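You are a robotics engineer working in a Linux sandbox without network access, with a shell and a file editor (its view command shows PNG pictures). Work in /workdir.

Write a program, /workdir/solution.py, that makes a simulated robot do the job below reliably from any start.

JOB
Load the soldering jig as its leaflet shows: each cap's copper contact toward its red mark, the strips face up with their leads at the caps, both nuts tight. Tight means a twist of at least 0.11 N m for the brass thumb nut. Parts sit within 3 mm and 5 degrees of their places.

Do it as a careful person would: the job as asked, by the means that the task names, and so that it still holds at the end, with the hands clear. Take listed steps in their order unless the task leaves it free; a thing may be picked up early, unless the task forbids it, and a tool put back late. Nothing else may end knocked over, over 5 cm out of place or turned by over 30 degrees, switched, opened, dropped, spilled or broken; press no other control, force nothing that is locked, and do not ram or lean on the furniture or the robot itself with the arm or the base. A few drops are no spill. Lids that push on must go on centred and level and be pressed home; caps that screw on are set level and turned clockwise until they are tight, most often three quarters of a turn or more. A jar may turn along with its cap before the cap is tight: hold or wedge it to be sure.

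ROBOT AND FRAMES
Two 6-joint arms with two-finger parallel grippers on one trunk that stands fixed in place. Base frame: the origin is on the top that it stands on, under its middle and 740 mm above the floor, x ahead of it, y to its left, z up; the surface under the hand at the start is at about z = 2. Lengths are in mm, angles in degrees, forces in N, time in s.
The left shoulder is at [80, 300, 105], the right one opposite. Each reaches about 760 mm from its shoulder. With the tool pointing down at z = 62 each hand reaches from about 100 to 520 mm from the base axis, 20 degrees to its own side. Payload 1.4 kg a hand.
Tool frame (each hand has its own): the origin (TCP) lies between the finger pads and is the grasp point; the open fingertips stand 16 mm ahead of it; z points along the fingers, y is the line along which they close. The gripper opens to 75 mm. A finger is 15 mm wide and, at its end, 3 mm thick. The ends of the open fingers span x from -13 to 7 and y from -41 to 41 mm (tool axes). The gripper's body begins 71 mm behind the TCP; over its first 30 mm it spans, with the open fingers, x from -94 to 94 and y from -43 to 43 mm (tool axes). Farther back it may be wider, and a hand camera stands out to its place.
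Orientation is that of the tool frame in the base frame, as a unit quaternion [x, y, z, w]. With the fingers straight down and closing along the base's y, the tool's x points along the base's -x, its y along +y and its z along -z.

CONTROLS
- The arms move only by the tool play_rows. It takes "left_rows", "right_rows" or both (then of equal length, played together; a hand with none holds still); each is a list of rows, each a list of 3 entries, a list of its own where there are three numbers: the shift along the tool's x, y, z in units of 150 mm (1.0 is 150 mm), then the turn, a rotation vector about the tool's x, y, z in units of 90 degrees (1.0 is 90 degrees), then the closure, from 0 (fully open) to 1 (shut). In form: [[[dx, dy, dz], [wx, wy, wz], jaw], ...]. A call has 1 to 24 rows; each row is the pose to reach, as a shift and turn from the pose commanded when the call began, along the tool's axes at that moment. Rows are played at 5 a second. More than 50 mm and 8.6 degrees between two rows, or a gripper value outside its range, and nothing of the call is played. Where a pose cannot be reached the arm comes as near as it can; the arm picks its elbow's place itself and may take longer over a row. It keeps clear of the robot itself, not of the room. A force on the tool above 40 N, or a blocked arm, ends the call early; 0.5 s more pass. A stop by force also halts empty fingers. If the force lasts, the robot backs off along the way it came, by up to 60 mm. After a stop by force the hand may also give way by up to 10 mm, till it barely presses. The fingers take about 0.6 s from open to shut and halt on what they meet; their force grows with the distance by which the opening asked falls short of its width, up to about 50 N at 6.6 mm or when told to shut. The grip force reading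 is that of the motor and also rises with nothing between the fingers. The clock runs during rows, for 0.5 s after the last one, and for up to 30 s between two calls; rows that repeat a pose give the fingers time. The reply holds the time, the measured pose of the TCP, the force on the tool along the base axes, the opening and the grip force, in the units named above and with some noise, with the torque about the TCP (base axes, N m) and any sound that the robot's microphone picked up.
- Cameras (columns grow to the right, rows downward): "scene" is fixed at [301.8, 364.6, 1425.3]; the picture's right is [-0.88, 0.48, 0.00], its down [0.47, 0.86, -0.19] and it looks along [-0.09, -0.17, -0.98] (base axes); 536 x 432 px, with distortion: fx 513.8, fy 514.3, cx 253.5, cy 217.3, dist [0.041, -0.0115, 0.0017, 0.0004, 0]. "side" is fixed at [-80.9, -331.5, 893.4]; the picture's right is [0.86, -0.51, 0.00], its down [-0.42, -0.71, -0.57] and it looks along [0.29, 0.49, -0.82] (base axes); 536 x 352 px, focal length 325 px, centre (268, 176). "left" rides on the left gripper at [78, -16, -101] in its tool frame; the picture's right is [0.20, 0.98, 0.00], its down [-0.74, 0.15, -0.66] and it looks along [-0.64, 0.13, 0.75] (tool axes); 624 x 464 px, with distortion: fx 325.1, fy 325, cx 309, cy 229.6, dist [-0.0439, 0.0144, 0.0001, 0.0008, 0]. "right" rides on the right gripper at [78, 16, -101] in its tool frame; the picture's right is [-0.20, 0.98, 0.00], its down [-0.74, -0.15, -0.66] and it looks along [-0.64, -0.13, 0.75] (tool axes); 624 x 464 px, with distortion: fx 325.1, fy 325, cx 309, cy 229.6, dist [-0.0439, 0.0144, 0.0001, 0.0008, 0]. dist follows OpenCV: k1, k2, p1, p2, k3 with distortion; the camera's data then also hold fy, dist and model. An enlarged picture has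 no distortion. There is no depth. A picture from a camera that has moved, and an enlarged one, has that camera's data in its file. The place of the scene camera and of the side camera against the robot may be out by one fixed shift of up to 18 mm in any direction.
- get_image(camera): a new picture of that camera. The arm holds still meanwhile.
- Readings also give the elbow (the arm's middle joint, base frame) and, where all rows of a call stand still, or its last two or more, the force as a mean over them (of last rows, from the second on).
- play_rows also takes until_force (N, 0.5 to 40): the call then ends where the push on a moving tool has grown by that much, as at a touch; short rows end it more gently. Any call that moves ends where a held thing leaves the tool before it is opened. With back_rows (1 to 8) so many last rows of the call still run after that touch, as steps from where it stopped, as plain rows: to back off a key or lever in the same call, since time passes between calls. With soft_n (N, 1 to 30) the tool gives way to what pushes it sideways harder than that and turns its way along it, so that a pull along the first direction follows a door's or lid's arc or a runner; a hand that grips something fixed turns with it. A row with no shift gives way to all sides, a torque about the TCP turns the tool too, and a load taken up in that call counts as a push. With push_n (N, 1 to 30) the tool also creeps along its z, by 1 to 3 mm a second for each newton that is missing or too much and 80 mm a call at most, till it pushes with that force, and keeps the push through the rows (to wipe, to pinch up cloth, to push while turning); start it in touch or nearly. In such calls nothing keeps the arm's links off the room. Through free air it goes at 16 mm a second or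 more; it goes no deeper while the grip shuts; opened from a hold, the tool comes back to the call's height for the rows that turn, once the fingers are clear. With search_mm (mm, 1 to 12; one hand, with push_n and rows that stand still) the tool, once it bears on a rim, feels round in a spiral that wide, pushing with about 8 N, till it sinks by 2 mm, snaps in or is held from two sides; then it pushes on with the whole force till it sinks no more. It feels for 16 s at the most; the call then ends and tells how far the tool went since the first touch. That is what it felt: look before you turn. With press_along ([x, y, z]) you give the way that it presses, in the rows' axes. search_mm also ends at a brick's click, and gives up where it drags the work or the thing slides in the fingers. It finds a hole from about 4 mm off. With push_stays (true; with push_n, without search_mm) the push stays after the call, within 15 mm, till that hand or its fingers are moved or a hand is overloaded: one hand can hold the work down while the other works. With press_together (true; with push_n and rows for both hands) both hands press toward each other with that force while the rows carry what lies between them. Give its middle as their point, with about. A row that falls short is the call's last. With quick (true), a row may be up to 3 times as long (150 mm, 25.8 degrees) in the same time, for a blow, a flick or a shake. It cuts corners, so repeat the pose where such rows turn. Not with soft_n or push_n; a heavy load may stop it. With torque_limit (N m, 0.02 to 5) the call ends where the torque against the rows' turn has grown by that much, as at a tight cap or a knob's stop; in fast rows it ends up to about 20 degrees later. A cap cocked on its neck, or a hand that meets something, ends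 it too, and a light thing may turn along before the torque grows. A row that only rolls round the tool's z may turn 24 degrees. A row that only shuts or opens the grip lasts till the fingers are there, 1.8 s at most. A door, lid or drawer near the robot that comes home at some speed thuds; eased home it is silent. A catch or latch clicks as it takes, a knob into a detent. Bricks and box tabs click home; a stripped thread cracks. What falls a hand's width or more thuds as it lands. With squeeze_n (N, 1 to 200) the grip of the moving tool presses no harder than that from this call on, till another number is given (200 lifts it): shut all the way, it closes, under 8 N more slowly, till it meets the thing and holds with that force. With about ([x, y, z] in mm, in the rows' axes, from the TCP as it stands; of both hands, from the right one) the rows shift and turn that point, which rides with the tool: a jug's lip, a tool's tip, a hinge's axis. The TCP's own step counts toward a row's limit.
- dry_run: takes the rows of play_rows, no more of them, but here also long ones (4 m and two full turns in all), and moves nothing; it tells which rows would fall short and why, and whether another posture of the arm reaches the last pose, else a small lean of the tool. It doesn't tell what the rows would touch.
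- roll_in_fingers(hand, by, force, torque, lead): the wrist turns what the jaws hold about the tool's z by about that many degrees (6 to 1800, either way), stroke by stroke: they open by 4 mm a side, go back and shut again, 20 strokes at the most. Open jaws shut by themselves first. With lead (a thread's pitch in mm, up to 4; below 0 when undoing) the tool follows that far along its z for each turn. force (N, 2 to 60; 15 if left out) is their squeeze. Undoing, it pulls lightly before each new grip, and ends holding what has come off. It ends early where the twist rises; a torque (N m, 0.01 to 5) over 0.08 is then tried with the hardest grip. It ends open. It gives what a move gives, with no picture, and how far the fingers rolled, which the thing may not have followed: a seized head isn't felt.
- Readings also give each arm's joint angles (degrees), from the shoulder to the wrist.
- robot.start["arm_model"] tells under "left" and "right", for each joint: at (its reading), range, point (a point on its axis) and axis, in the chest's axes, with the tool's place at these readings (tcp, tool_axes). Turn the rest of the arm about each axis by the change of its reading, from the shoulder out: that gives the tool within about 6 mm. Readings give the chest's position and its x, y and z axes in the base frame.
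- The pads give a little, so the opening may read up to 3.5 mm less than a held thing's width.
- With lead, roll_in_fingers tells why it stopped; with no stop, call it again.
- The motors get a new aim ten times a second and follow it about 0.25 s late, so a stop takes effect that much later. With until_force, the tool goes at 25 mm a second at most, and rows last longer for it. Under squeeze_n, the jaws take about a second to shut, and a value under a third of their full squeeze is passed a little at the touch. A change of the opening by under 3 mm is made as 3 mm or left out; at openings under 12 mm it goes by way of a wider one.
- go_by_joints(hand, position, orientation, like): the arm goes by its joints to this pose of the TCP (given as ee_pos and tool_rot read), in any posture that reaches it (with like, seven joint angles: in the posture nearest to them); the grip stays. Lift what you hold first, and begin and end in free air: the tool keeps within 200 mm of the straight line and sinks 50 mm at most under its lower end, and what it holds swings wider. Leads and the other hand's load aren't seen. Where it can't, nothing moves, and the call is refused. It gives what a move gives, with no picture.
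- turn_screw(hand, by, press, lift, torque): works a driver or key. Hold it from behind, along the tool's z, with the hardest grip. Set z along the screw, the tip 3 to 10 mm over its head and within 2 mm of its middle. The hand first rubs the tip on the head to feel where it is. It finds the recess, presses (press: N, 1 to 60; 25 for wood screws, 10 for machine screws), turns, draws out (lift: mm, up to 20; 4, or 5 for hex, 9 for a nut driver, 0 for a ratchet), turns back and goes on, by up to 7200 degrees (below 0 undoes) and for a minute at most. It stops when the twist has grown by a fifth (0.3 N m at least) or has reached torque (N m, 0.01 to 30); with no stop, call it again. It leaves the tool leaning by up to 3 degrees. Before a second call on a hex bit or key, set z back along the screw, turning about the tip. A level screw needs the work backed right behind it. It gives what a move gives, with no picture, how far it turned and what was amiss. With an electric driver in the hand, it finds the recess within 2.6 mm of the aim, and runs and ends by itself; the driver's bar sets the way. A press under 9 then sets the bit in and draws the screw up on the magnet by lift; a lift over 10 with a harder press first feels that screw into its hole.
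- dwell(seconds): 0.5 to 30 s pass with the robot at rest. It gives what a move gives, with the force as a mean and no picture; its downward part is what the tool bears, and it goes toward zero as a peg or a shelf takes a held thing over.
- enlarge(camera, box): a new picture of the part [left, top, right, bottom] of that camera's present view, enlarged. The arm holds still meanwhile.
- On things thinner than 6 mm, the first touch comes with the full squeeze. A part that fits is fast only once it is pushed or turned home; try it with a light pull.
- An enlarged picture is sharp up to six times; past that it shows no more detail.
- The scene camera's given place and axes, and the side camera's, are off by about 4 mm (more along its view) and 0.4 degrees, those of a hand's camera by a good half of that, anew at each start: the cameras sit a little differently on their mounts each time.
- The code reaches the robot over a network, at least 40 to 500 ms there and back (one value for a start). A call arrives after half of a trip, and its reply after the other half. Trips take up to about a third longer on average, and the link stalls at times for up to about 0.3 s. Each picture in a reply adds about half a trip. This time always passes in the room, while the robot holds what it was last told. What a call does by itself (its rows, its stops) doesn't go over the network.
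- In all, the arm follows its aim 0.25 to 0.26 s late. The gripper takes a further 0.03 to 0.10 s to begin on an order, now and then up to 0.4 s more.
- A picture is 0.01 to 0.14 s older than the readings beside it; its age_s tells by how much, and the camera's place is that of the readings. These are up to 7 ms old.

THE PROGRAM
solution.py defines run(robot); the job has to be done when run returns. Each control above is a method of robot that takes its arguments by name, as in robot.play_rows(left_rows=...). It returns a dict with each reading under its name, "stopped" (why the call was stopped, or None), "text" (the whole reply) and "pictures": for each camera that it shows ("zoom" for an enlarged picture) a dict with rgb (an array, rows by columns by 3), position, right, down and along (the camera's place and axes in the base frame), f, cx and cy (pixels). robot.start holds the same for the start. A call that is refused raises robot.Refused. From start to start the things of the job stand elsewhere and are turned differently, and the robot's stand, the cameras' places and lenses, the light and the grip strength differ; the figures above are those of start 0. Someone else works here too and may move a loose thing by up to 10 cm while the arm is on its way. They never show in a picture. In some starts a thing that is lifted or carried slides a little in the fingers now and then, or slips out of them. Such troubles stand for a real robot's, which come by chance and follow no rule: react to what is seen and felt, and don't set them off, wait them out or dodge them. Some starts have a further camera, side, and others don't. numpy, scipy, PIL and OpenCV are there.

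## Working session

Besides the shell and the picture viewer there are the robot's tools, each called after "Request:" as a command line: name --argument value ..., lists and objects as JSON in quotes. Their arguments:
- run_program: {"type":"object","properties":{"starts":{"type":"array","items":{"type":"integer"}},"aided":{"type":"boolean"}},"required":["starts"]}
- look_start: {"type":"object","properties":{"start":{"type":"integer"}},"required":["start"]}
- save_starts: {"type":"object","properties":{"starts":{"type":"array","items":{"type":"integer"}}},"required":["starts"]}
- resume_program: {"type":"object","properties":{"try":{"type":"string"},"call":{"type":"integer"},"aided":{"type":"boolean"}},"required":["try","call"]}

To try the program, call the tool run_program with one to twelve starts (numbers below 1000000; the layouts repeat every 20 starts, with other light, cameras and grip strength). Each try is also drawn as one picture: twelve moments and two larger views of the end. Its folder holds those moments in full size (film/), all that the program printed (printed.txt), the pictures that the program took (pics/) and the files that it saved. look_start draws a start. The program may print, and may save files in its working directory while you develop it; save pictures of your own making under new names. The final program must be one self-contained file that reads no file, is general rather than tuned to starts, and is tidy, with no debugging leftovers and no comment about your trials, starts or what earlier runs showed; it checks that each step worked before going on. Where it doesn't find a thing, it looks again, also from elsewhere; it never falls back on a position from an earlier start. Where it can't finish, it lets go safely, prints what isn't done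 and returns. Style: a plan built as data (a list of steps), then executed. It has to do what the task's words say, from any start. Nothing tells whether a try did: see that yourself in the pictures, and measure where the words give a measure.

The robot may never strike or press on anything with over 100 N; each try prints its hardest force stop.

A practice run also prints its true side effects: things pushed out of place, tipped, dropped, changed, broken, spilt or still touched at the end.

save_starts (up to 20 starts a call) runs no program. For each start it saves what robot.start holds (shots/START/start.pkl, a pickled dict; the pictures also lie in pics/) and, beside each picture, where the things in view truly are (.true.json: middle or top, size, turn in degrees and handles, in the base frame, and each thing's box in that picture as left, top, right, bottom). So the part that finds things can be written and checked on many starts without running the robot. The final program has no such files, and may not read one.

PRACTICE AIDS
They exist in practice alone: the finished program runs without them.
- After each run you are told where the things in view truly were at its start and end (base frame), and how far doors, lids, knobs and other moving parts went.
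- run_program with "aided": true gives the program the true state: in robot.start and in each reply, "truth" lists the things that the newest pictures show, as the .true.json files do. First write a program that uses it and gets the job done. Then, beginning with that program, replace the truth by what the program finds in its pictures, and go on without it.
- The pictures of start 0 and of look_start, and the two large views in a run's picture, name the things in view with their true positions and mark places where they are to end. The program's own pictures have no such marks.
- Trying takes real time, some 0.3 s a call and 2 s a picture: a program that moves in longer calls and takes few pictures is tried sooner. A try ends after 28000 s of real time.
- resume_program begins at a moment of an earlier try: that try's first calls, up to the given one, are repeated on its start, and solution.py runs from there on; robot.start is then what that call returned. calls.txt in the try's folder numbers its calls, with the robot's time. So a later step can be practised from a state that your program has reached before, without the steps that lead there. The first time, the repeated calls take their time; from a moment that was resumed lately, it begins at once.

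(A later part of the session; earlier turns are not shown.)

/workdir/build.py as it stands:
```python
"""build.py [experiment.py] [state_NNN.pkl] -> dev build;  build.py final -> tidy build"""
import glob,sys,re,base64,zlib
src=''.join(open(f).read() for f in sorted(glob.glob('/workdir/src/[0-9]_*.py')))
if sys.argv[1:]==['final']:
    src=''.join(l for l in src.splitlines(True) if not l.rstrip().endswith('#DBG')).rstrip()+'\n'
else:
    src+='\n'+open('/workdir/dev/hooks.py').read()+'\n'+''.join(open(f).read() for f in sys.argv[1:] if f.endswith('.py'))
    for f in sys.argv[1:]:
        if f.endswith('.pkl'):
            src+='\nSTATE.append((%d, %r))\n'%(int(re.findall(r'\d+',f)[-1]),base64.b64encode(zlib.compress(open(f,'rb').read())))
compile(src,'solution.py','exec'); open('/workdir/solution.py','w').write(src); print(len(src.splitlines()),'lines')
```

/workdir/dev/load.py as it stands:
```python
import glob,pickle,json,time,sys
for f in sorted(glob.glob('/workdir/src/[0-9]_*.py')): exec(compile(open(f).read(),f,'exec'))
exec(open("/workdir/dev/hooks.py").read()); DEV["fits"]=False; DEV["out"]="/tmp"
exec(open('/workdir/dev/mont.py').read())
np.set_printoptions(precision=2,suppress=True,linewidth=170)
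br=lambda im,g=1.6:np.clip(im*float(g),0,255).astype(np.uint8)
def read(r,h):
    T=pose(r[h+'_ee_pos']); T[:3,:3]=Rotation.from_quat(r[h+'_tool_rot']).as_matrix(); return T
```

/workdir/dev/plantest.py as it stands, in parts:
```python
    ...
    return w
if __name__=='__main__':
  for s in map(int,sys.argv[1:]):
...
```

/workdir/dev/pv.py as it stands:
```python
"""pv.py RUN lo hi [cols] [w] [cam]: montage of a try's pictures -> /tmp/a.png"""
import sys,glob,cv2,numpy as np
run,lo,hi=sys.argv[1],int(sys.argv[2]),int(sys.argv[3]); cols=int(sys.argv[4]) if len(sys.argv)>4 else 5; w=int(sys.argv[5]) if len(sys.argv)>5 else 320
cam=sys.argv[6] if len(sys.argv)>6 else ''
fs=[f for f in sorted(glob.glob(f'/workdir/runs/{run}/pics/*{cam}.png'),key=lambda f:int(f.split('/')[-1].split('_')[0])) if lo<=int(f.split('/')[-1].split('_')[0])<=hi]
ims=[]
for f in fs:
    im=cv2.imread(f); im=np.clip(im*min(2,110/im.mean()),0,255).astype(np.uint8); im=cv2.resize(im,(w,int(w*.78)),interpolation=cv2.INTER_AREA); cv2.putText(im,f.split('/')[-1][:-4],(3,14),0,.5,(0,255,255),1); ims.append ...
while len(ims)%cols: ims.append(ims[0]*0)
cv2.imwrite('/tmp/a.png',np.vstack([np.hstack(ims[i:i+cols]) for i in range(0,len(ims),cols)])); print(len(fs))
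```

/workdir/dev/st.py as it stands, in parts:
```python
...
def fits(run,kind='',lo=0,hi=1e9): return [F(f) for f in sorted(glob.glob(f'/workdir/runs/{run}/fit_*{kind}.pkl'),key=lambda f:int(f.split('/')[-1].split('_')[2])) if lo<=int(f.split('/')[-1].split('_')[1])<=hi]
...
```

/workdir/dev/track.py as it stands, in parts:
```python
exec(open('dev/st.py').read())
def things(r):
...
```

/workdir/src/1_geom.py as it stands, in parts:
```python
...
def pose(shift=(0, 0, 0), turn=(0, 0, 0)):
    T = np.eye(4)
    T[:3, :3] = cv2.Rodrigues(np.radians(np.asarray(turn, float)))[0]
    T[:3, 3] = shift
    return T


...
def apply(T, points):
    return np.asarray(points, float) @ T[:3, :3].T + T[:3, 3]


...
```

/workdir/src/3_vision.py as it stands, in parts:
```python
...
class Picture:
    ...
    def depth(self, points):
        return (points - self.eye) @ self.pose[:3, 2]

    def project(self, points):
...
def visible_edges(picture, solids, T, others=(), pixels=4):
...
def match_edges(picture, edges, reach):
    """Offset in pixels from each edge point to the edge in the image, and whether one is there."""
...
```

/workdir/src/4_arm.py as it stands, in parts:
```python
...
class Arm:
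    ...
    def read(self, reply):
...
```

View /tmp/a.png

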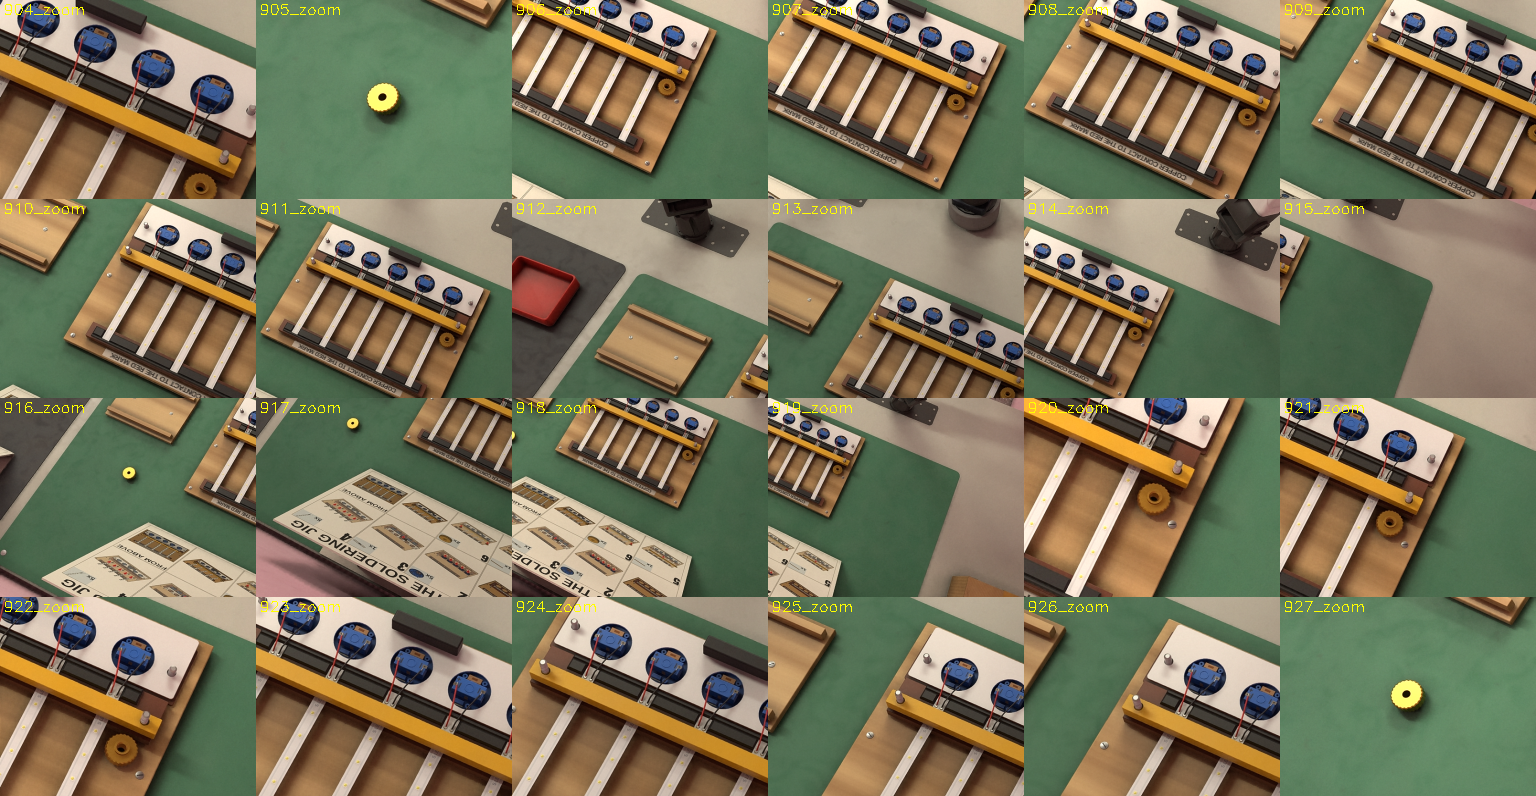

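```bash
cd /workdir && python3 dev/pv.py 044_start72 808 827 4 380; ls runs/044_start72/pics/*.png | sed 's/.*\///' | awk -F_ '$1>=775 && $1<=830' | tr '\n' ' '
```

```text
5
780_left.png 781_zoom.png 790_zoom.png 791_zoom.png 792_zoom.png 793_zoom.png 794_zoom.png 795_zoom.png 796_zoom.png 797_zoom.png 798_zoom.png 799_zoom.png 800_zoom.png 801_zoom.png 802_zoom.png 803_zoom.png 804_zoom.png 805_zoom.png 811_left.png 814_left.png 815_zoom.png 823_left.png 824_zoom.png 
```

View /tmp/a.png

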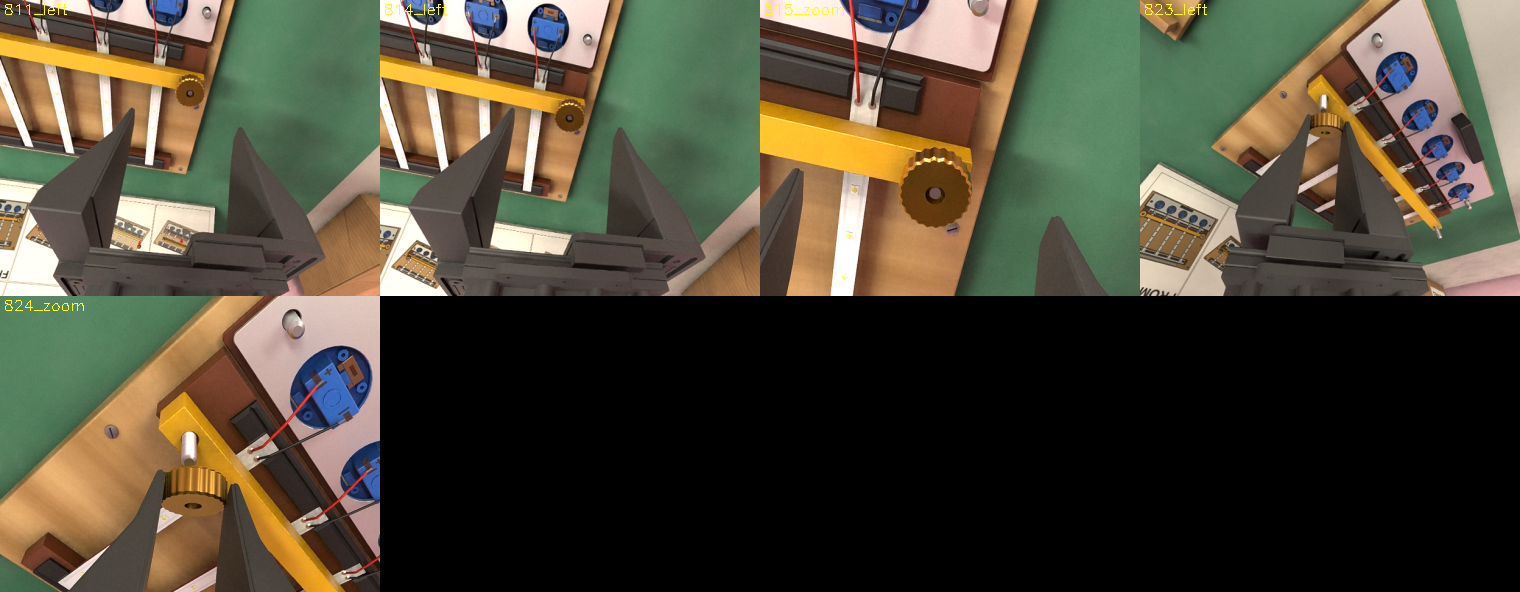

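```bash
cd /workdir && cat dev/full.py && python3 build.py dev/full.py
```

```text
def run(robot):
    R = Rec(robot, False); DEV['level'] = 2
    try:
        w = resumed(R) or Worker(R)
        for i, (name, step, *arguments) in enumerate(PLAN):
            if i < getattr(w, 'step', int(w.bench.jig is not None)): continue
            w.step = i; note('#', name)
            if 'truth' in robot.start and i: DEV['aided'] = w.bench.jig[:3, 3] - (50 * round((w.bench.jig[0, 3] - 205.5) / 50) + 205.5, min((-10, 40, 90, 140, 190), key=lambda y: abs(y - w.bench.jig[1, 3])), 0)
            step(w, *arguments)
            w.step = i + 1; checkpoint(w, name)
        note('ALL DONE', level=0)
    except Exception: note(traceback.format_exc(), level=0)
    finally: R.save()
2324 lines
```

Request:
run_program --starts '[72,76,81,78]'

```text
start 72: the program ran to its end; ended at 1288 s after 959 calls; force stops 0; side effects: none; picture: runs/045_start72/film.png
truly, at the start (base frame, mm): blue switch cap middle [235.0, 391.0, 8.0], turned -125.0 degrees; short led strip middle [309.0, -164.0, 27.0], turned 180.0 degrees; blue switch cap middle [239.0, 508.0, 8.0], turned 102.0 degrees; short led strip middle [309.0, -195.0, 27.0], turned 180.0 degrees; blue switch cap middle [309.0, 429.0, 8.0], turned 175.0 degrees; short led strip middle [309.0, -226.0, 27.0], turned 180.0 degrees; blue switch cap middle [499.0, 416.0, 8.0], turned -66.0 degrees; short led strip middle [309.0, -257.0, 27.0], turned 180.0 degrees; blue switch cap middle [418.0, 413.0, 8.0], turned -127.0 degrees; short led strip middle [309.0, -288.0, 27.0], turned 180.0 degrees; keeper plate middle [357.0, 295.0, 13.0], turned 1.0 degrees; pressure bar middle [360.0, -99.0, 9.0], turned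 173.0 degrees; brass thumb nut middle [473.0, -185.0, 9.0], turned 175.0 degrees; brass thumb nut middle [562.0, -183.0, 9.0], turned -6.0 degrees; scrap tray middle [315.0, -470.0, 16.0], turned -87.0 degrees; jig leaflet middle [638.0, 112.0, 135.0], turned -90.0 degrees
truly, at the end (base frame, mm): blue switch cap middle [255.0, 38.0, 20.0], turned 178.0 degrees; short led strip middle [346.0, 194.0, 28.0], turned -180.0 degrees; blue switch cap middle [255.0, 194.0, 20.0], turned 180.0 degrees; short led strip middle [347.0, 38.0, 28.0], turned 180.0 degrees; blue switch cap middle [255.0, 90.0, 20.0], turned -180.0 degrees; short led strip middle [346.0, 142.0, 28.0], turned -180.0 degrees; blue switch cap middle [255.0, 142.0, 20.0], turned -180.0 degrees; short led strip middle [347.0, -14.0, 28.0], turned -180.0 degrees; blue switch cap middle [255.0, -14.0, 20.0], turned 179.0 degrees; short led strip middle [346.0, 90.0, 28.0], turned 180.0 degrees; keeper plate middle [249.0, 90.0, 28.0], turned -90.0 degrees; pressure bar middle [309.0, 91.0, 34.0], turned 90.0 degrees; brass thumb nut middle [473.0, -185.0, 9.0], turned 175.0 degrees; brass thumb nut middle [562.0, -183.0, 9.0], turned -6.0 degrees
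Trying again: the left arm stopped: stopped in row 3 (left hand): the held thing left the tool; the commanded pose is now the measured one
[300  544] TROUBLE keeper plate the left arm stopped: stopped in row 3 (left hand): the held thing left the tool; the commanded pose is now the measured one
Trying again: the right arm stopped: stopped in row 5 (right hand): the held thing left the tool; the commanded pose is now the measured one
[654 1133] TROUBLE pressure bar the right arm stopped: stopped in row 5 (right hand): the held thing left the tool; the commanded pose is now the measured one
Trying again: the fingers do not hold the nut on its rim
[829 1305] TROUBLE nut on its rim the fingers do not hold the nut on its rim
[959 1399] Traceback (most recent call last):
  File "solution.py", line 2320, in run
    step(w, *arguments)
    ~~~~^^^^^^^^^^^^^^^
  File "solution.py", line 2092, in load
    raise Trouble(f"no {kind.name} can be brought to its place")
<run_path>.Trouble: no nut can be brought to its place

start 76: the program ran to its end; ended at 2223 s after 959 calls; force stops 0; side effects: none; picture: runs/045_start76/film.png
truly, at the start (base frame, mm): blue switch cap middle [249.0, 392.0, 8.0], turned -147.0 degrees; short led strip middle [309.0, -164.0, 27.0], turned 180.0 degrees; blue switch cap middle [230.0, 513.0, 8.0], turned 7.0 degrees; short led strip middle [309.0, -195.0, 27.0], turned 180.0 degrees; blue switch cap middle [323.0, 400.0, 8.0], turned 168.0 degrees; short led strip middle [309.0, -226.0, 27.0], turned 180.0 degrees; blue switch cap middle [422.0, 477.0, 8.0], turned -145.0 degrees; short led strip middle [309.0, -257.0, 27.0], turned 180.0 degrees; blue switch cap middle [466.0, 388.0, 8.0], turned 128.0 degrees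; short led strip middle [309.0, -288.0, 27.0], turned 180.0 degrees; keeper plate middle [365.0, 305.0, 13.0], turned 0.0 degrees; pressure bar middle [363.0, -117.0, 9.0], turned -5.0 degrees; brass thumb nut middle [502.0, -200.0, 9.0], turned -45.0 degrees; brass thumb nut middle [569.0, -212.0, 9.0], turned 41.0 degrees; scrap tray middle [315.0, -470.0, 16.0], turned -87.0 degrees; jig leaflet middle [631.0, 84.0, 135.0], turned -92.0 degrees
truly, at the end (base frame, mm): blue switch cap middle [255.0, -14.0, 20.0], turned -180.0 degrees; short led strip middle [346.0, 194.0, 28.0], turned 180.0 degrees; blue switch cap middle [255.0, 90.0, 20.0], turned 180.0 degrees; short led strip middle [347.0, -14.0, 28.0], turned 180.0 degrees; blue switch cap middle [255.0, 142.0, 20.0], turned -180.0 degrees; short led strip middle [347.0, 142.0, 28.0], turned -180.0 degrees; blue switch cap middle [255.0, 38.0, 20.0], turned -180.0 degrees; short led strip middle [346.0, 38.0, 28.0], turned 180.0 degrees; blue switch cap middle [255.0, 194.0, 20.0], turned 180.0 degrees; short led strip middle [346.0, 90.0, 28.0], turned -180.0 degrees; keeper plate middle [249.0, 90.0, 28.0], turned -90.0 degrees; pressure bar middle [310.0, 89.0, 34.0], turned 90.0 degrees; brass thumb nut middle [309.0, 225.0, 47.0], turned 84.0 degrees; brass thumb nut middle [309.0, -45.0, 47.0], turned -119.0 degrees
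[959 2071] ALL DONE

start 81: the program ran to its end; ended at 1893 s after 919 calls; force stops 0; side effects: none; picture: runs/045_start81/film.png
truly, at the start (base frame, mm): blue switch cap middle [248.0, 337.0, 8.0], turned -152.0 degrees; short led strip middle [309.0, -264.0, 27.0], turned 180.0 degrees; blue switch cap middle [262.0, 408.0, 8.0], turned 165.0 degrees; short led strip middle [309.0, -295.0, 27.0], turned 180.0 degrees; blue switch cap middle [325.0, 324.0, 8.0], turned 164.0 degrees; short led strip middle [309.0, -326.0, 27.0], turned 180.0 degrees; blue switch cap middle [394.0, 413.0, 8.0], turned 33.0 degrees; short led strip middle [309.0, -357.0, 27.0], turned 180.0 degrees; blue switch cap middle [429.0, 287.0, 8.0], turned -92.0 degrees; short led strip middle [309.0, -388.0, 27.0], turned 180.0 degrees; keeper plate middle [365.0, 205.0, 13.0], turned 0.0 degrees; pressure bar middle [374.0, -186.0, 9.0], turned 0.0 degrees; brass thumb nut middle [451.0, -259.0, 9.0], turned -111.0 degrees; brass thumb nut middle [535.0, -280.0, 9.0], turned -147.0 degrees; scrap tray middle [315.0, -570.0, 16.0], turned -87.0 degrees; carton of jig spares middle [580.0, 580.0, 50.0], turned -87.0 degrees
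truly, at the end (base frame, mm): blue switch cap middle [255.0, -10.0, 20.0], turned 180.0 degrees; short led strip middle [346.0, 94.0, 28.0], turned -180.0 degrees; blue switch cap middle [255.0, 94.0, 20.0], turned 179.0 degrees; short led strip middle [346.0, -10.0, 28.0], turned -180.0 degrees; blue switch cap middle [255.0, -114.0, 20.0], turned -179.0 degrees; short led strip middle [347.0, 42.0, 28.0], turned -180.0 degrees; blue switch cap middle [255.0, -62.0, 20.0], turned -180.0 degrees; short led strip middle [347.0, -114.0, 28.0], turned -180.0 degrees; blue switch cap middle [255.0, 42.0, 20.0], turned 180.0 degrees; short led strip middle [347.0, -62.0, 28.0], turned -180.0 degrees; keeper plate middle [248.0, -10.0, 28.0], turned -90.0 degrees; pressure bar middle [310.0, -10.0, 34.0], turned 90.0 degrees; brass thumb nut middle [309.0, 125.0, 47.0], turned 108.0 degrees; brass thumb nut middle [309.0, -145.0, 47.0], turned -177.0 degrees
[919 1815] ALL DONE

start 78: the program ran to its end; ended at 2369 s after 1267 calls; force stops 0; side effects: none; picture: runs/045_start78/film.png
truly, at the start (base frame, mm): blue switch cap middle [248.0, 293.0, 8.0], turned -148.0 degrees; short led strip middle [309.0, -264.0, 27.0], turned 180.0 degrees; blue switch cap middle [273.0, 361.0, 8.0], turned -2.0 degrees; short led strip middle [309.0, -295.0, 27.0], turned 180.0 degrees; blue switch cap middle [341.0, 332.0, 8.0], turned 79.0 degrees; short led strip middle [309.0, -326.0, 27.0], turned 180.0 degrees; blue switch cap middle [434.0, 413.0, 8.0], turned -25.0 degrees; short led strip middle [309.0, -357.0, 27.0], turned 180.0 degrees; blue switch cap middle [516.0, 290.0, 8.0], turned 150.0 degrees; short led strip middle [309.0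, -388.0, 27.0], turned 180.0 degrees; keeper plate middle [365.0, 205.0, 13.0], turned 0.0 degrees; pressure bar middle [364.0, -204.0, 9.0], turned -3.0 degrees; brass thumb nut middle [482.0, -251.0, 9.0], turned -85.0 degrees; brass thumb nut middle [484.0, -382.0, 9.0], turned 70.0 degrees; scrap tray middle [315.0, -570.0, 16.0], turned -87.0 degrees; carton of jig spares middle [580.0, 580.0, 50.0], turned -87.0 degrees
truly, at the end (base frame, mm): blue switch cap middle [255.0, -62.0, 20.0], turned -180.0 degrees; short led strip middle [347.0, 94.0, 28.0], turned 180.0 degrees; blue switch cap middle [255.0, -10.0, 20.0], turned -180.0 degrees; short led strip middle [347.0, -10.0, 28.0], turned -180.0 degrees; blue switch cap middle [255.0, -114.0, 20.0], turned -180.0 degrees; short led strip middle [347.0, 42.0, 28.0], turned -180.0 degrees; blue switch cap middle [255.0, 42.0, 20.0], turned 179.0 degrees; short led strip middle [347.0, -62.0, 28.0], turned -180.0 degrees; blue switch cap middle [255.0, 94.0, 20.0], turned 180.0 degrees; short led strip middle [347.0, -114.0, 28.0], turned 180.0 degrees; keeper plate middle [248.0, -9.0, 28.0], turned -90.0 degrees; pressure bar middle [310.0, -10.0, 34.0], turned 90.0 degrees; brass thumb nut middle [309.0, 125.0, 47.0], turned -74.0 degrees; brass thumb nut middle [309.0, -145.0, 47.0], turned 11.0 degrees
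[1267 2318] ALL DONE
```

```bash
cd /workdir && grep -nE "nut|collar|votes" runs/045_start72/notes.txt | cut -c1-190 | head -90; echo; grep -E "inspected nut|spotted.*nut" runs/045_start81/notes.txt runs/045_start76/notes.txt | cut -c1-170
```

```text
24:[33   46]   spotted nut 0.79 48 [ 306.63 -272.86    1.94] 1.55 0.0 
25:[33   46]       collar 0.05 0.07
26:[34   47]   spotted nut 0.3 19 [ 239.71 -200.28   15.55] 0.02 0.0 
27:[34   47]   spotted upturned nut 0.25 16 [ 239.64 -200.58   15.53] -179.96 0.0 
28:[35   48]   spotted nut 0.6 36 [ 217.54 -275.83    1.95] 8.11 0.0 
29:[35   48]       collar 0.05 0.08
84:[93  194]   spotted nut 0.7 43 [ 306.62 -272.84    1.98] 0.02 0.0 
85:[93  194]       collar 0.05 0.07
86:[94  195]   spotted nut 0.27 17 [ 239.7  -200.27   15.5 ] 0.02 0.0 
87:[94  195]   spotted upturned nut 0.25 16 [ 239.72 -200.58   15.5 ] -179.98 0.0 
88:[95  196]   spotted nut 0.68 41 [ 217.57 -275.64    1.95] 8.16 0.0 
89:[95  196]       collar 0.05 0.08
206:[248  480]   spotted nut 0.69 42 [ 306.61 -272.85    1.98] 0.02 0.0 
207:[248  480]       collar 0.05 0.07
208:[249  481]   spotted nut 0.32 20 [ 240.11 -200.64   15.53] 0.02 0.0 
209:[249  481]   spotted upturned nut 0.25 16 [ 239.65 -200.54   15.53] -179.98 0.0 
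210:[250  482]   spotted nut 0.73 44 [ 217.6  -275.64    1.95] 8.38 0.0 
211:[250  482]       collar 0.05 0.08
227:[271  503]   spotted nut 0.7 43 [ 306.59 -272.87    1.95] 0.03 0.0 
228:[271  503]       collar 0.05 0.06
229:[272  504]   spotted nut 0.35 22 [ 240.11 -200.63   15.54] 0.02 0.0 
230:[272  504]   spotted upturned nut 0.21 13 [ 239.99 -201.43   15.52] -179.98 0.0 
231:[273  505]   spotted nut 0.43 26 [ 217.34 -275.55    1.94] 6.05 0.0 
232:[273  505]   spotted upturned nut 0.47 28 [ 217.7  -276.42    1.99] -179.97 0.0 
233:[273  505]       collar 0.06 0.08
234:[274  506]   spotted nut 0.38 23 [ -24.22 -168.92   15.48] 0.02 0.0 
235:[274  506]   spotted upturned nut 0.28 17 [ -25.22 -168.33   15.5 ] -179.98 0.0 
236:[275  507]   spotted nut 0.11 7 [ 224.19 -198.47   15.5 ] 0.02 0.0 
237:[275  507]   spotted upturned nut 0.11 7 [ 230.36 -200.33   15.46] -179.98 0.0 
238:[276  508]   spotted nut 0.32 19 [ -24.24 -168.64   15.54] 0.02 0.0 
239:[276  508]   spotted upturned nut 0.3 18 [ -24.48 -167.81   15.56] -179.98 0.0 
240:[277  509]   spotted nut 0.11 7 [ 173.23 -192.43   15.5 ] 0.02 0.0 
241:[277  509]   spotted upturned nut 0.11 7 [ 175.89 -194.1    15.49] -179.98 0.0 
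242:[278  510]   spotted nut 0.13 8 [ 141.49 -189.02   15.5 ] 0.02 0.0 
243:[278  510]   spotted upturned nut 0.13 8 [ 140.9  -189.51   15.48] -179.98 0.0 
244:[279  511]   spotted nut 0.1 6 [  88.43 -181.88   15.5 ] 0.02 0.0 
245:[279  511]   spotted upturned nut 0.13 8 [  87.54 -183.6    15.41] -179.98 0.0 
246:[280  513]   spotted nut on its rim 0.28 14 [ -21.22 -161.63    1.98] 99.9 0.0 
247:[281  514]   spotted nut on its rim 0.22 17 [ 230.64 -198.07    2.05] 78.44 0.0 
248:[282  515]   spotted nut on its rim 0.36 27 [ 176.53 -185.8     1.98] 79.65 0.0 
249:[283  516]   spotted nut on its rim 0.25 15 [  19.85 -167.03    1.98] 79.49 0.0 
250:[284  517]   spotted nut on its rim 0.29 21 [  94.63 -179.4     2.04] 67.97 0.0 
251:[285  518]   spotted nut on its rim 0.32 24 [ 211.82 -190.71    2.02] 77.7 0.0 
252:[286  519]   spotted nut on its rim 0.34 25 [ 146.45 -183.97    2.04] 67.94 0.0 
253:[287  520]   spotted nut on its rim 0.31 23 [  64.51 -172.79    2.06] 87.39 0.0 
279:[326  573]   spotted nut 0.74 45 [ 306.62 -272.83    2.  ] 0.02 0.0 
280:[326  573]       collar 0.05 0.08
281:[327  574]   spotted nut 0.3 19 [ 239.72 -200.68   15.49] 0.02 0.0 
282:[327  574]   spotted upturned nut 0.22 14 [ 240.33 -200.57   15.52] -179.98 0.0 
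283:[328  575]   spotted nut 0.7 42 [ 217.59 -275.77    1.96] 6.64 0.0 
284:[328  575]       collar 0.05 0.08
325:[382  671]   spotted nut 0.7 43 [ 306.58 -272.9     1.95] -1.89 0.0 
326:[382  671]       collar 0.05 0.07
327:[383  672]   spotted nut 0.29 18 [ 239.78 -200.28   15.52] 0.02 0.0 
328:[383  672]   spotted upturned nut 0.25 16 [ 239.59 -200.64   15.5 ] -179.97 0.0 
329:[384  673]   spotted nut 0.48 29 [ 217.28 -275.62    1.95] 2.79 0.0 
330:[384  673]   spotted upturned nut 0.47 28 [ 217.74 -276.47    2.  ] -179.98 0.0 
331:[384  673]       collar 0.07 0.08
332:[385  674]   spotted nut 0.35 21 [ -24.28 -169.16   15.5 ] 0.02 0.0 
333:[385  675]   spotted upturned nut 0.3 18 [ -25.28 -168.38   15.49] -179.98 0.0 
334:[386  675]   spotted nut 0.14 9 [ 224.5  -198.79   15.51] 0.02 0.0 
335:[386  676]   spotted upturned nut 0.13 8 [ 229.39 -200.19   15.41] -179.98 0.0 
336:[387  677]   spotted nut 0.33 20 [ -24.24 -168.72   15.53] 0.02 0.0 
337:[387  677]   spotted upturned nut 0.32 19 [ -25.08 -167.92   15.59] -179.98 0.0 
338:[388  678]   spotted nut 0.11 7 [ 157.14 -190.61   15.51] 0.02 0.0 
339:[388  678]   spotted upturned nut 0.15 7 [ 178.49 -182.96    2.02] -179.98 0.0 
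340:[389  679]   spotted nut 0.1 6 [ 124.68 -186.53   15.47] 0.02 0.0 
341:[389  679]   spotted upturned nut 0.13 6 [ 129.64 -177.34    2.06] -179.98 0.0 
342:[390  680]   spotted nut 0.1 6 [  68.73 -180.16   15.51] 0.02 0.0 
343:[390  680]   spotted upturned nut 0.11 7 [  91.63 -184.19   15.5 ] -179.98 0.0 
344:[391  682]   spotted nut on its rim 0.33 16 [ -18.85 -160.32    1.97] 101.29 0.0 
345:[392  682]   spotted nut on its rim 0.29 22 [ 232.43 -197.4     2.06] 71.61 0.0 
346:[393  683]   spotted nut on its rim 0.35 26 [ 165.27 -185.68    2.08] 90.27 0.0 
347:[394  684]   spotted nut on its rim 0.25 14 [  16.47 -166.24    2.03] 75.17 0.0 
348:[395  685]   spotted nut on its rim 0.33 25 [ 195.61 -189.95    2.07] 88.19 0.0 
349:[396  686]   spotted nut on its rim 0.24 18 [  78.76 -177.9     2.04] 60.85 0.0 
350:[397  688]   spotted nut on its rim 0.41 30 [ 125.16 -182.71    2.04] 65.19 0.0 
351:[398  689]   spotted nut on its rim 0.31 23 [  61.14 -171.99    2.03] 80.19 0.0 
360:[413  708]   spotted nut 0.72 44 [ 306.62 -272.87    1.96] 0.02 0.0 
361:[413  708]       collar 0.05 0.07
362:[414  709]   spotted nut 0.29 18 [ 239.68 -200.31   15.48] 0.02 0.0 
363:[414  709]   spotted upturned nut 0.18 11 [ 239.88 -201.39   15.51] -179.98 0.0 
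364:[415  711]   spotted nut 0.48 29 [ 217.38 -275.56    1.94] 7.59 0.0 
365:[415  711]   spotted upturned nut 0.48 29 [ 217.71 -276.42    2.03] -179.98 0.0 
366:[415  711]       collar 0.07 0.08
367:[416  712]   spotted nut 0.37 22 [ -24.31 -169.03   15.46] 0.02 0.0 
368:[416  712]   spotted upturned nut 0.28 17 [ -24.49 -167.87   15.52] -179.98 0.0 
369:[417  713]   spotted nut 0.16 10 [ 224.31 -198.9    15.46] 0.02 0.0 
370:[417  714]   spotted upturned nut 0.11 7 [ 228.75 -200.22   15.41] -179.98 0.0 
371:[418  715]   spotted nut 0.37 22 [ -24.3  -168.87   15.48] 0.05 0.0 

runs/045_start81/notes.txt:[33   44]   spotted nut 0.79 44 [ 279.96 -269.07    2.03] -0.21 0.0 
runs/045_start81/notes.txt:[34   45]   spotted nut 0.61 35 [ 195.49 -248.49    2.  ] 0.27 0.0 
runs/045_start81/notes.txt:[92  190]   spotted nut 0.82 46 [ 280.02 -269.11    2.  ] -0.21 0.0 
runs/045_start81/notes.txt:[93  191]   spotted nut 0.63 36 [ 196.01 -248.96    1.98] 2.35 0.0 
runs/045_start81/notes.txt:[255  499]   spotted nut 0.79 44 [ 280.01 -269.12    2.01] -0.21 0.0 
runs/045_start81/notes.txt:[256  500]   spotted nut 0.72 41 [ 195.7  -248.46    1.96] 5.24 0.0 
runs/045_start81/notes.txt:[277  519]   spotted nut 0.77 43 [ 280.   -269.14    1.96] 0.0 0.0 
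runs/045_start81/notes.txt:[278  520]   spotted nut 0.7 40 [ 195.99 -248.94    1.95] 6.19 0.0 
runs/045_start81/notes.txt:[331  619]   spotted nut 0.79 44 [ 280.03 -269.12    2.01] -0.21 0.0 
runs/045_start81/notes.txt:[332  620]   spotted nut 0.79 45 [ 196.01 -248.97    1.98] 4.86 0.0 
runs/045_start81/notes.txt:[347  633]   spotted nut 0.73 41 [ 280.02 -269.05    2.07] -0.21 0.0 
runs/045_start81/notes.txt:[348  634]   spotted nut 0.67 38 [ 195.99 -248.9     1.96] 5.61 0.0 
runs/045_start81/notes.txt:[505 1009]   spotted nut 0.84 47 [ 280.04 -269.13    2.01] -0.21 0.0 
runs/045_start81/notes.txt:[506 1010]   spotted nut 0.58 33 [ 195.51 -248.38    1.95] 2.43 0.0 
runs/045_start81/notes.txt:[526 1022]   spotted nut 0.79 44 [ 280.01 -269.12    2.01] 0.1 0.0 
runs/045_start81/notes.txt:[527 1023]   spotted nut 0.65 37 [ 196.   -248.92    1.98] 3.24 0.0 
runs/045_start81/notes.txt:[584 1094]   spotted nut 0.79 44 [ 280.   -269.16    1.93] 0.71 0.0 
runs/045_start81/notes.txt:[585 1094]   spotted nut 0.7 40 [ 196.   -248.99    1.95] 3.82 0.0 
runs/045_start81/notes.txt:[600 1102]   spotted nut 0.77 43 [ 280.11 -269.11    1.94] 0.12 0.0 
runs/045_start81/notes.txt:[601 1103]   spotted nut 0.67 38 [ 196.   -248.96    1.95] 2.19 0.0 
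runs/045_start81/notes.txt:[683 1214]   inspected nut 1 [ 0.12 -0.39 -0.  ] 0.0 0.75
runs/045_start81/notes.txt:[684 1214]   inspected nut 0 [-0.   -0.04  0.  ] -0.0 0.77
runs/045_start81/notes.txt:[918 1814]   inspected nut 1 [ 0.29 -0.68 -0.  ] -0.0 0.75
runs/045_start81/notes.txt:[919 1815]   inspected nut 0 [0.3  0.04 0.  ] -0.0 0.67
runs/045_start76/notes.txt:[33   50]   spotted nut 0.91 52 [ 314.49 -301.42    1.98] 4.71 0.0 
runs/045_start76/notes.txt:[34   51]   spotted nut 0.95 54 [ 246.58 -290.12    1.98] 8.11 0.0 
runs/045_start76/notes.txt:[90  208]   spotted nut 0.91 52 [ 314.49 -301.4     1.98] 4.07 0.0 
runs/045_start76/notes.txt:[91  209]   spotted nut 0.95 54 [ 246.67 -290.1     1.91] 8.25 0.0 
runs/045_start76/notes.txt:[250  556]   spotted nut 0.91 52 [ 314.5  -301.4     1.98] 3.77 0.0 
runs/045_start76/notes.txt:[251  557]   spotted nut 0.93 53 [ 246.64 -290.07    1.98] 1.84 0.0 
runs/045_start76/notes.txt:[272  581]   spotted nut 0.93 53 [ 314.5  -301.42    1.98] 4.66 0.0 
runs/045_start76/notes.txt:[273  582]   spotted nut 0.95 54 [ 246.66 -290.1     1.97] 2.92 0.0 
runs/045_start76/notes.txt:[326  695]   spotted nut 0.91 52 [ 314.49 -301.41    1.98] 4.44 0.0 
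runs/045_start76/notes.txt:[327  696]   spotted nut 0.93 53 [ 246.66 -290.24    1.91] 4.5 0.0 
runs/045_start76/notes.txt:[342  720]   spotted nut 0.91 52 [ 314.46 -301.39    1.98] 0.25 0.0 
runs/045_start76/notes.txt:[343  721]   spotted nut 0.93 53 [ 246.66 -290.07    1.98] 2.36 0.0 
runs/045_start76/notes.txt:[499 1073]   spotted nut 0.91 52 [ 314.49 -301.41    1.98] 4.19 0.0 
runs/045_start76/notes.txt:[500 1074]   spotted nut 0.91 52 [ 246.63 -290.07    1.98] 2.05 0.0 
runs/045_start76/notes.txt:[520 1089]   spotted nut 0.91 52 [ 314.49 -301.4     1.98] 3.7 0.0 
runs/045_start76/notes.txt:[521 1090]   spotted nut 0.91 52 [ 246.62 -290.08    1.98] 1.99 0.0 
runs/045_start76/notes.txt:[573 1171]   spotted nut 0.93 53 [ 314.49 -301.42    1.98] 4.46 0.0 
runs/045_start76/notes.txt:[574 1172]   spotted nut 0.95 54 [ 246.66 -290.19    1.86] 5.07 0.0 
runs/045_start76/notes.txt:[589 1183]   spotted nut 0.91 52 [ 314.49 -301.41    1.98] 4.42 0.0 
runs/045_start76/notes.txt:[590 1184]   spotted nut 0.93 53 [ 246.65 -290.09    1.98] 2.02 0.0 
runs/045_start76/notes.txt:[728 1405]   inspected nut 1 [-0.15  0.23 -0.  ] 0.0 0.79
runs/045_start76/notes.txt:[729 1406]   inspected nut 0 [-0.24  0.01  0.  ] -0.0 0.73
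runs/045_start76/notes.txt:[958 2071]   inspected nut 1 [-0.28  0.1  -0.  ] -0.0 0.82
runs/045_start76/notes.txt:[959 2071]   inspected nut 0 [-0.08 -0.16  0.  ] 0.0 0.76
```

```bash
cd /workdir && cat dev/mont.py; sed -n '/^\[7[0-9][0-9] /,$p' runs/045_start72/notes.txt | grep -vE "spotted.* 0\.[0-3][0-9]? |down|settle|route|inspected" | cut -c1-170 | head -60; cat > /tmp/w/n1.py <<'EOF'
exec(open('dev/st.py').read())
ims=[]
def crop(f,size=50,n=250):
    p=f.pics[-1]; c=p.project(apply(f.pose,[(0,0,7)]))[0]; r=size/2*p.focal[0]/p.depth(f.pose[:3,3]); s=n/2/r
    M=np.array([[s,0,n/2-s*c[0]],[0,s,n/2-s*c[1]]])
    im=cv2.warpAffine(p.rgb,M,(n,n),flags=cv2.INTER_CUBIC); raw=im.copy()
    e=visible_edges(p,f.solids,f.pose,f.args['others'])
    if len(e.uv):
        o,ok=match_edges(p,e,2)
        for uv,k,oo in zip(e.uv,ok,o): cv2.circle(im,tuple((M@np.r_[uv,1]).round().astype(int)),1,(0,255,0) if k and abs(oo)<1.2 else (0,160,255) if k else (255,0,255),-1)
    cv2.putText(im,'%d %s %.2f'%(f.n,f.name,f.share),(2,12),0,.45,(255,255,255))
    return raw,im
if __name__=='__main__':
  for run,lo,hi in (('045_start72',33,33),('045_start72',35,35),('045_start72',273,273),('045_start72',384,384),('045_start81',34,34),('045_start81',918,919),('045_start76',34,34),('045_start76',958,958)):
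    f=[f for f in fits(run,'_NUT',lo,hi) if f.name=='NUT'][-1]; ims+=crop(f)
  cv2.imwrite('/tmp/a.png',np.vstack([np.hstack(ims[i:i+6]+[ims[0]*0]*(6-len(ims[i:i+6]))) for i in range(0,len(ims),6)])[...,::-1])
EOF
OPENBLAS_NUM_THREADS=1 python3 /tmp/w/n1.py
```

```text
import cv2,numpy as np
def mont(ims,cols,out='/tmp/a.png',w=None,labels=None,rgb=True):
    ims=[np.ascontiguousarray(i[:,:,::-1] if rgb else i) for i in ims]
    H,W=ims[0].shape[:2]
    if w: H,W=int(H*w/W),w
    o=[]
    for k,i in enumerate(ims):
        s=min(W/i.shape[1],H/i.shape[0]); i=cv2.resize(i,None,fx=s,fy=s,interpolation=cv2.INTER_AREA if s<1 else cv2.INTER_CUBIC)[:H,:W]
        c=np.zeros((H,W,3),np.uint8); c[:i.shape[0],:i.shape[1]]=i
        cv2.putText(c,str(labels[k] if labels else k),(4,16),0,.5,(0,255,255),1); o.append(c)
    while len(o)%cols: o.append(o[0]*0)
    cv2.imwrite(out,np.vstack([np.hstack(o[i:i+cols]) for i in range(0,len(o),cols)]))
def plot(series,w=330,h=260,title='',line=False,yr=None):
    im=np.full((h,w,3),255,np.uint8); X=np.concatenate([s[0] for s in series]);Y=np.concatenate([s[1] for s in series])
    x0,x1=X.min(),X.max()+1e-9; y0,y1=yr or (Y.min(),Y.max()+1e-9)
    f=lambda x,y:(int(35+(x-x0)/(x1-x0)*(w-45)),int(h-20-(y-y0)/(y1-y0)*(h-40)))
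    cv2.line(im,f(x0,0),f(x1,0),(190,)*3); cv2.line(im,f(0,y0),f(0,y1),(190,)*3)
    for x,y,c in series:
        for a,b in zip(x,y): cv2.circle(im,f(a,b),2,c,-1)
        if line: cv2.polylines(im,[np.array([f(a,b) for a,b in zip(x,y)])],False,c)
    for y in np.linspace(y0,y1,5): cv2.putText(im,'%.2f'%y,(0,f(0,y)[1]+3),0,.33,(0,0,0))
    for x in np.linspace(x0,x1,4): cv2.putText(im,'%.1f'%x,(f(x,0)[0]-15,h-4),0,.33,(0,0,0))
    cv2.putText(im,title,(60,12),0,.4,(0,0,0)); return im
[706 1195]     jig seen [ 0.62  0.46 -0.09] [-0.15  0.15  0.11] 0.92 850
[707 1195]     holes [np.float64(-0.25), np.float64(-0.25)]
[707 1196]     held [ 0.01 -0.01 -0.02] [-0.03  0.25 -0.11] 0.93 142
[707 1196]     engaged [ 0.05 -0.72 22.18] [-0.03 -0.26  0.03] [ 1.98 -1.39 -0.38] 
[712 1205]     landed [0.14 1.03 0.49] [ 1.61 -1.15  6.05] 
[714 1208] == checkpoint 714 pressure bar
[731 1221]       collar 0.05 0.07
[768 1251]   spotted nut on its rim 1.0 25 [34.6   7.73 26.45] -0.29 17.57 
[768 1251]       votes nut on its rim 0.11
[768 1251] == checkpoint 768 lay the pressure bar on its studs
[768 1251] # put the nuts on the studs
[783 1259]   spotted nut on its rim 0.45 34 [29.42 -7.6  28.  ] -0.8 30.67 
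[784 1260]       collar 0.05 0.06
[804 1276]       votes nut on its rim 0.6
[804 1277] == checkpoint 804 nut
[819 1285]       votes nut on its rim 0.6
[820 1286]       collar 0.05 0.07
[820 1290] move nut on its rim None left 22.4 [38.82 87.05 27.08] 0.0 to [ 20. 195.   2.] 25.4 [-0.71  0.  ]
[828 1302]     at grasp [0.77 0.74 0.33] [-0.06 -0.04 -0.16] [0.12 0.3  1.51]
[829 1305]     gripped 0.0 0.0 [0.83 2.9  0.68] [-0.7  -0.06  0.37]
[829 1305] TROUBLE nut on its rim the fingers do not hold the nut on its rim
[833 1311] == checkpoint 833 nut
[849 1320]       collar 0.05 0.07
[864 1333]   spotted nut on its rim 0.41 21 [ 41.5  -63.17  25.95] -4.3 7.42 
[869 1337]       votes nut on its rim 0.6
[869 1337] == checkpoint 869 nut
[885 1346]       collar 0.05 0.07
[906 1363]       votes nut on its rim 0.6
[906 1363] == checkpoint 906 nut
[922 1372]       collar 0.05 0.07
[935 1384]   spotted nut on its rim 0.41 21 [ 41.42 -62.93  25.96] 0.66 7.53 
[936 1385]   spotted nut on its rim 0.44 24 [ 41.06 -63.06  26.08] 1.51 7.52 
[943 1390]       votes nut on its rim 0.6
[943 1390] == checkpoint 943 nut
[958 1398]       votes nut on its rim 0.6
[959 1399]       collar 0.05 0.07
[959 1399] Traceback (most recent call last):
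  File "solution.py", line 2320, in run
    step(w, *arguments)
    ~~~~^^^^^^^^^^^^^^^
  File "solution.py", line 2092, in load
    raise Trouble(f"no {kind.name} can be brought to its place")
<run_path>.Trouble: no nut can be brought to its place
```

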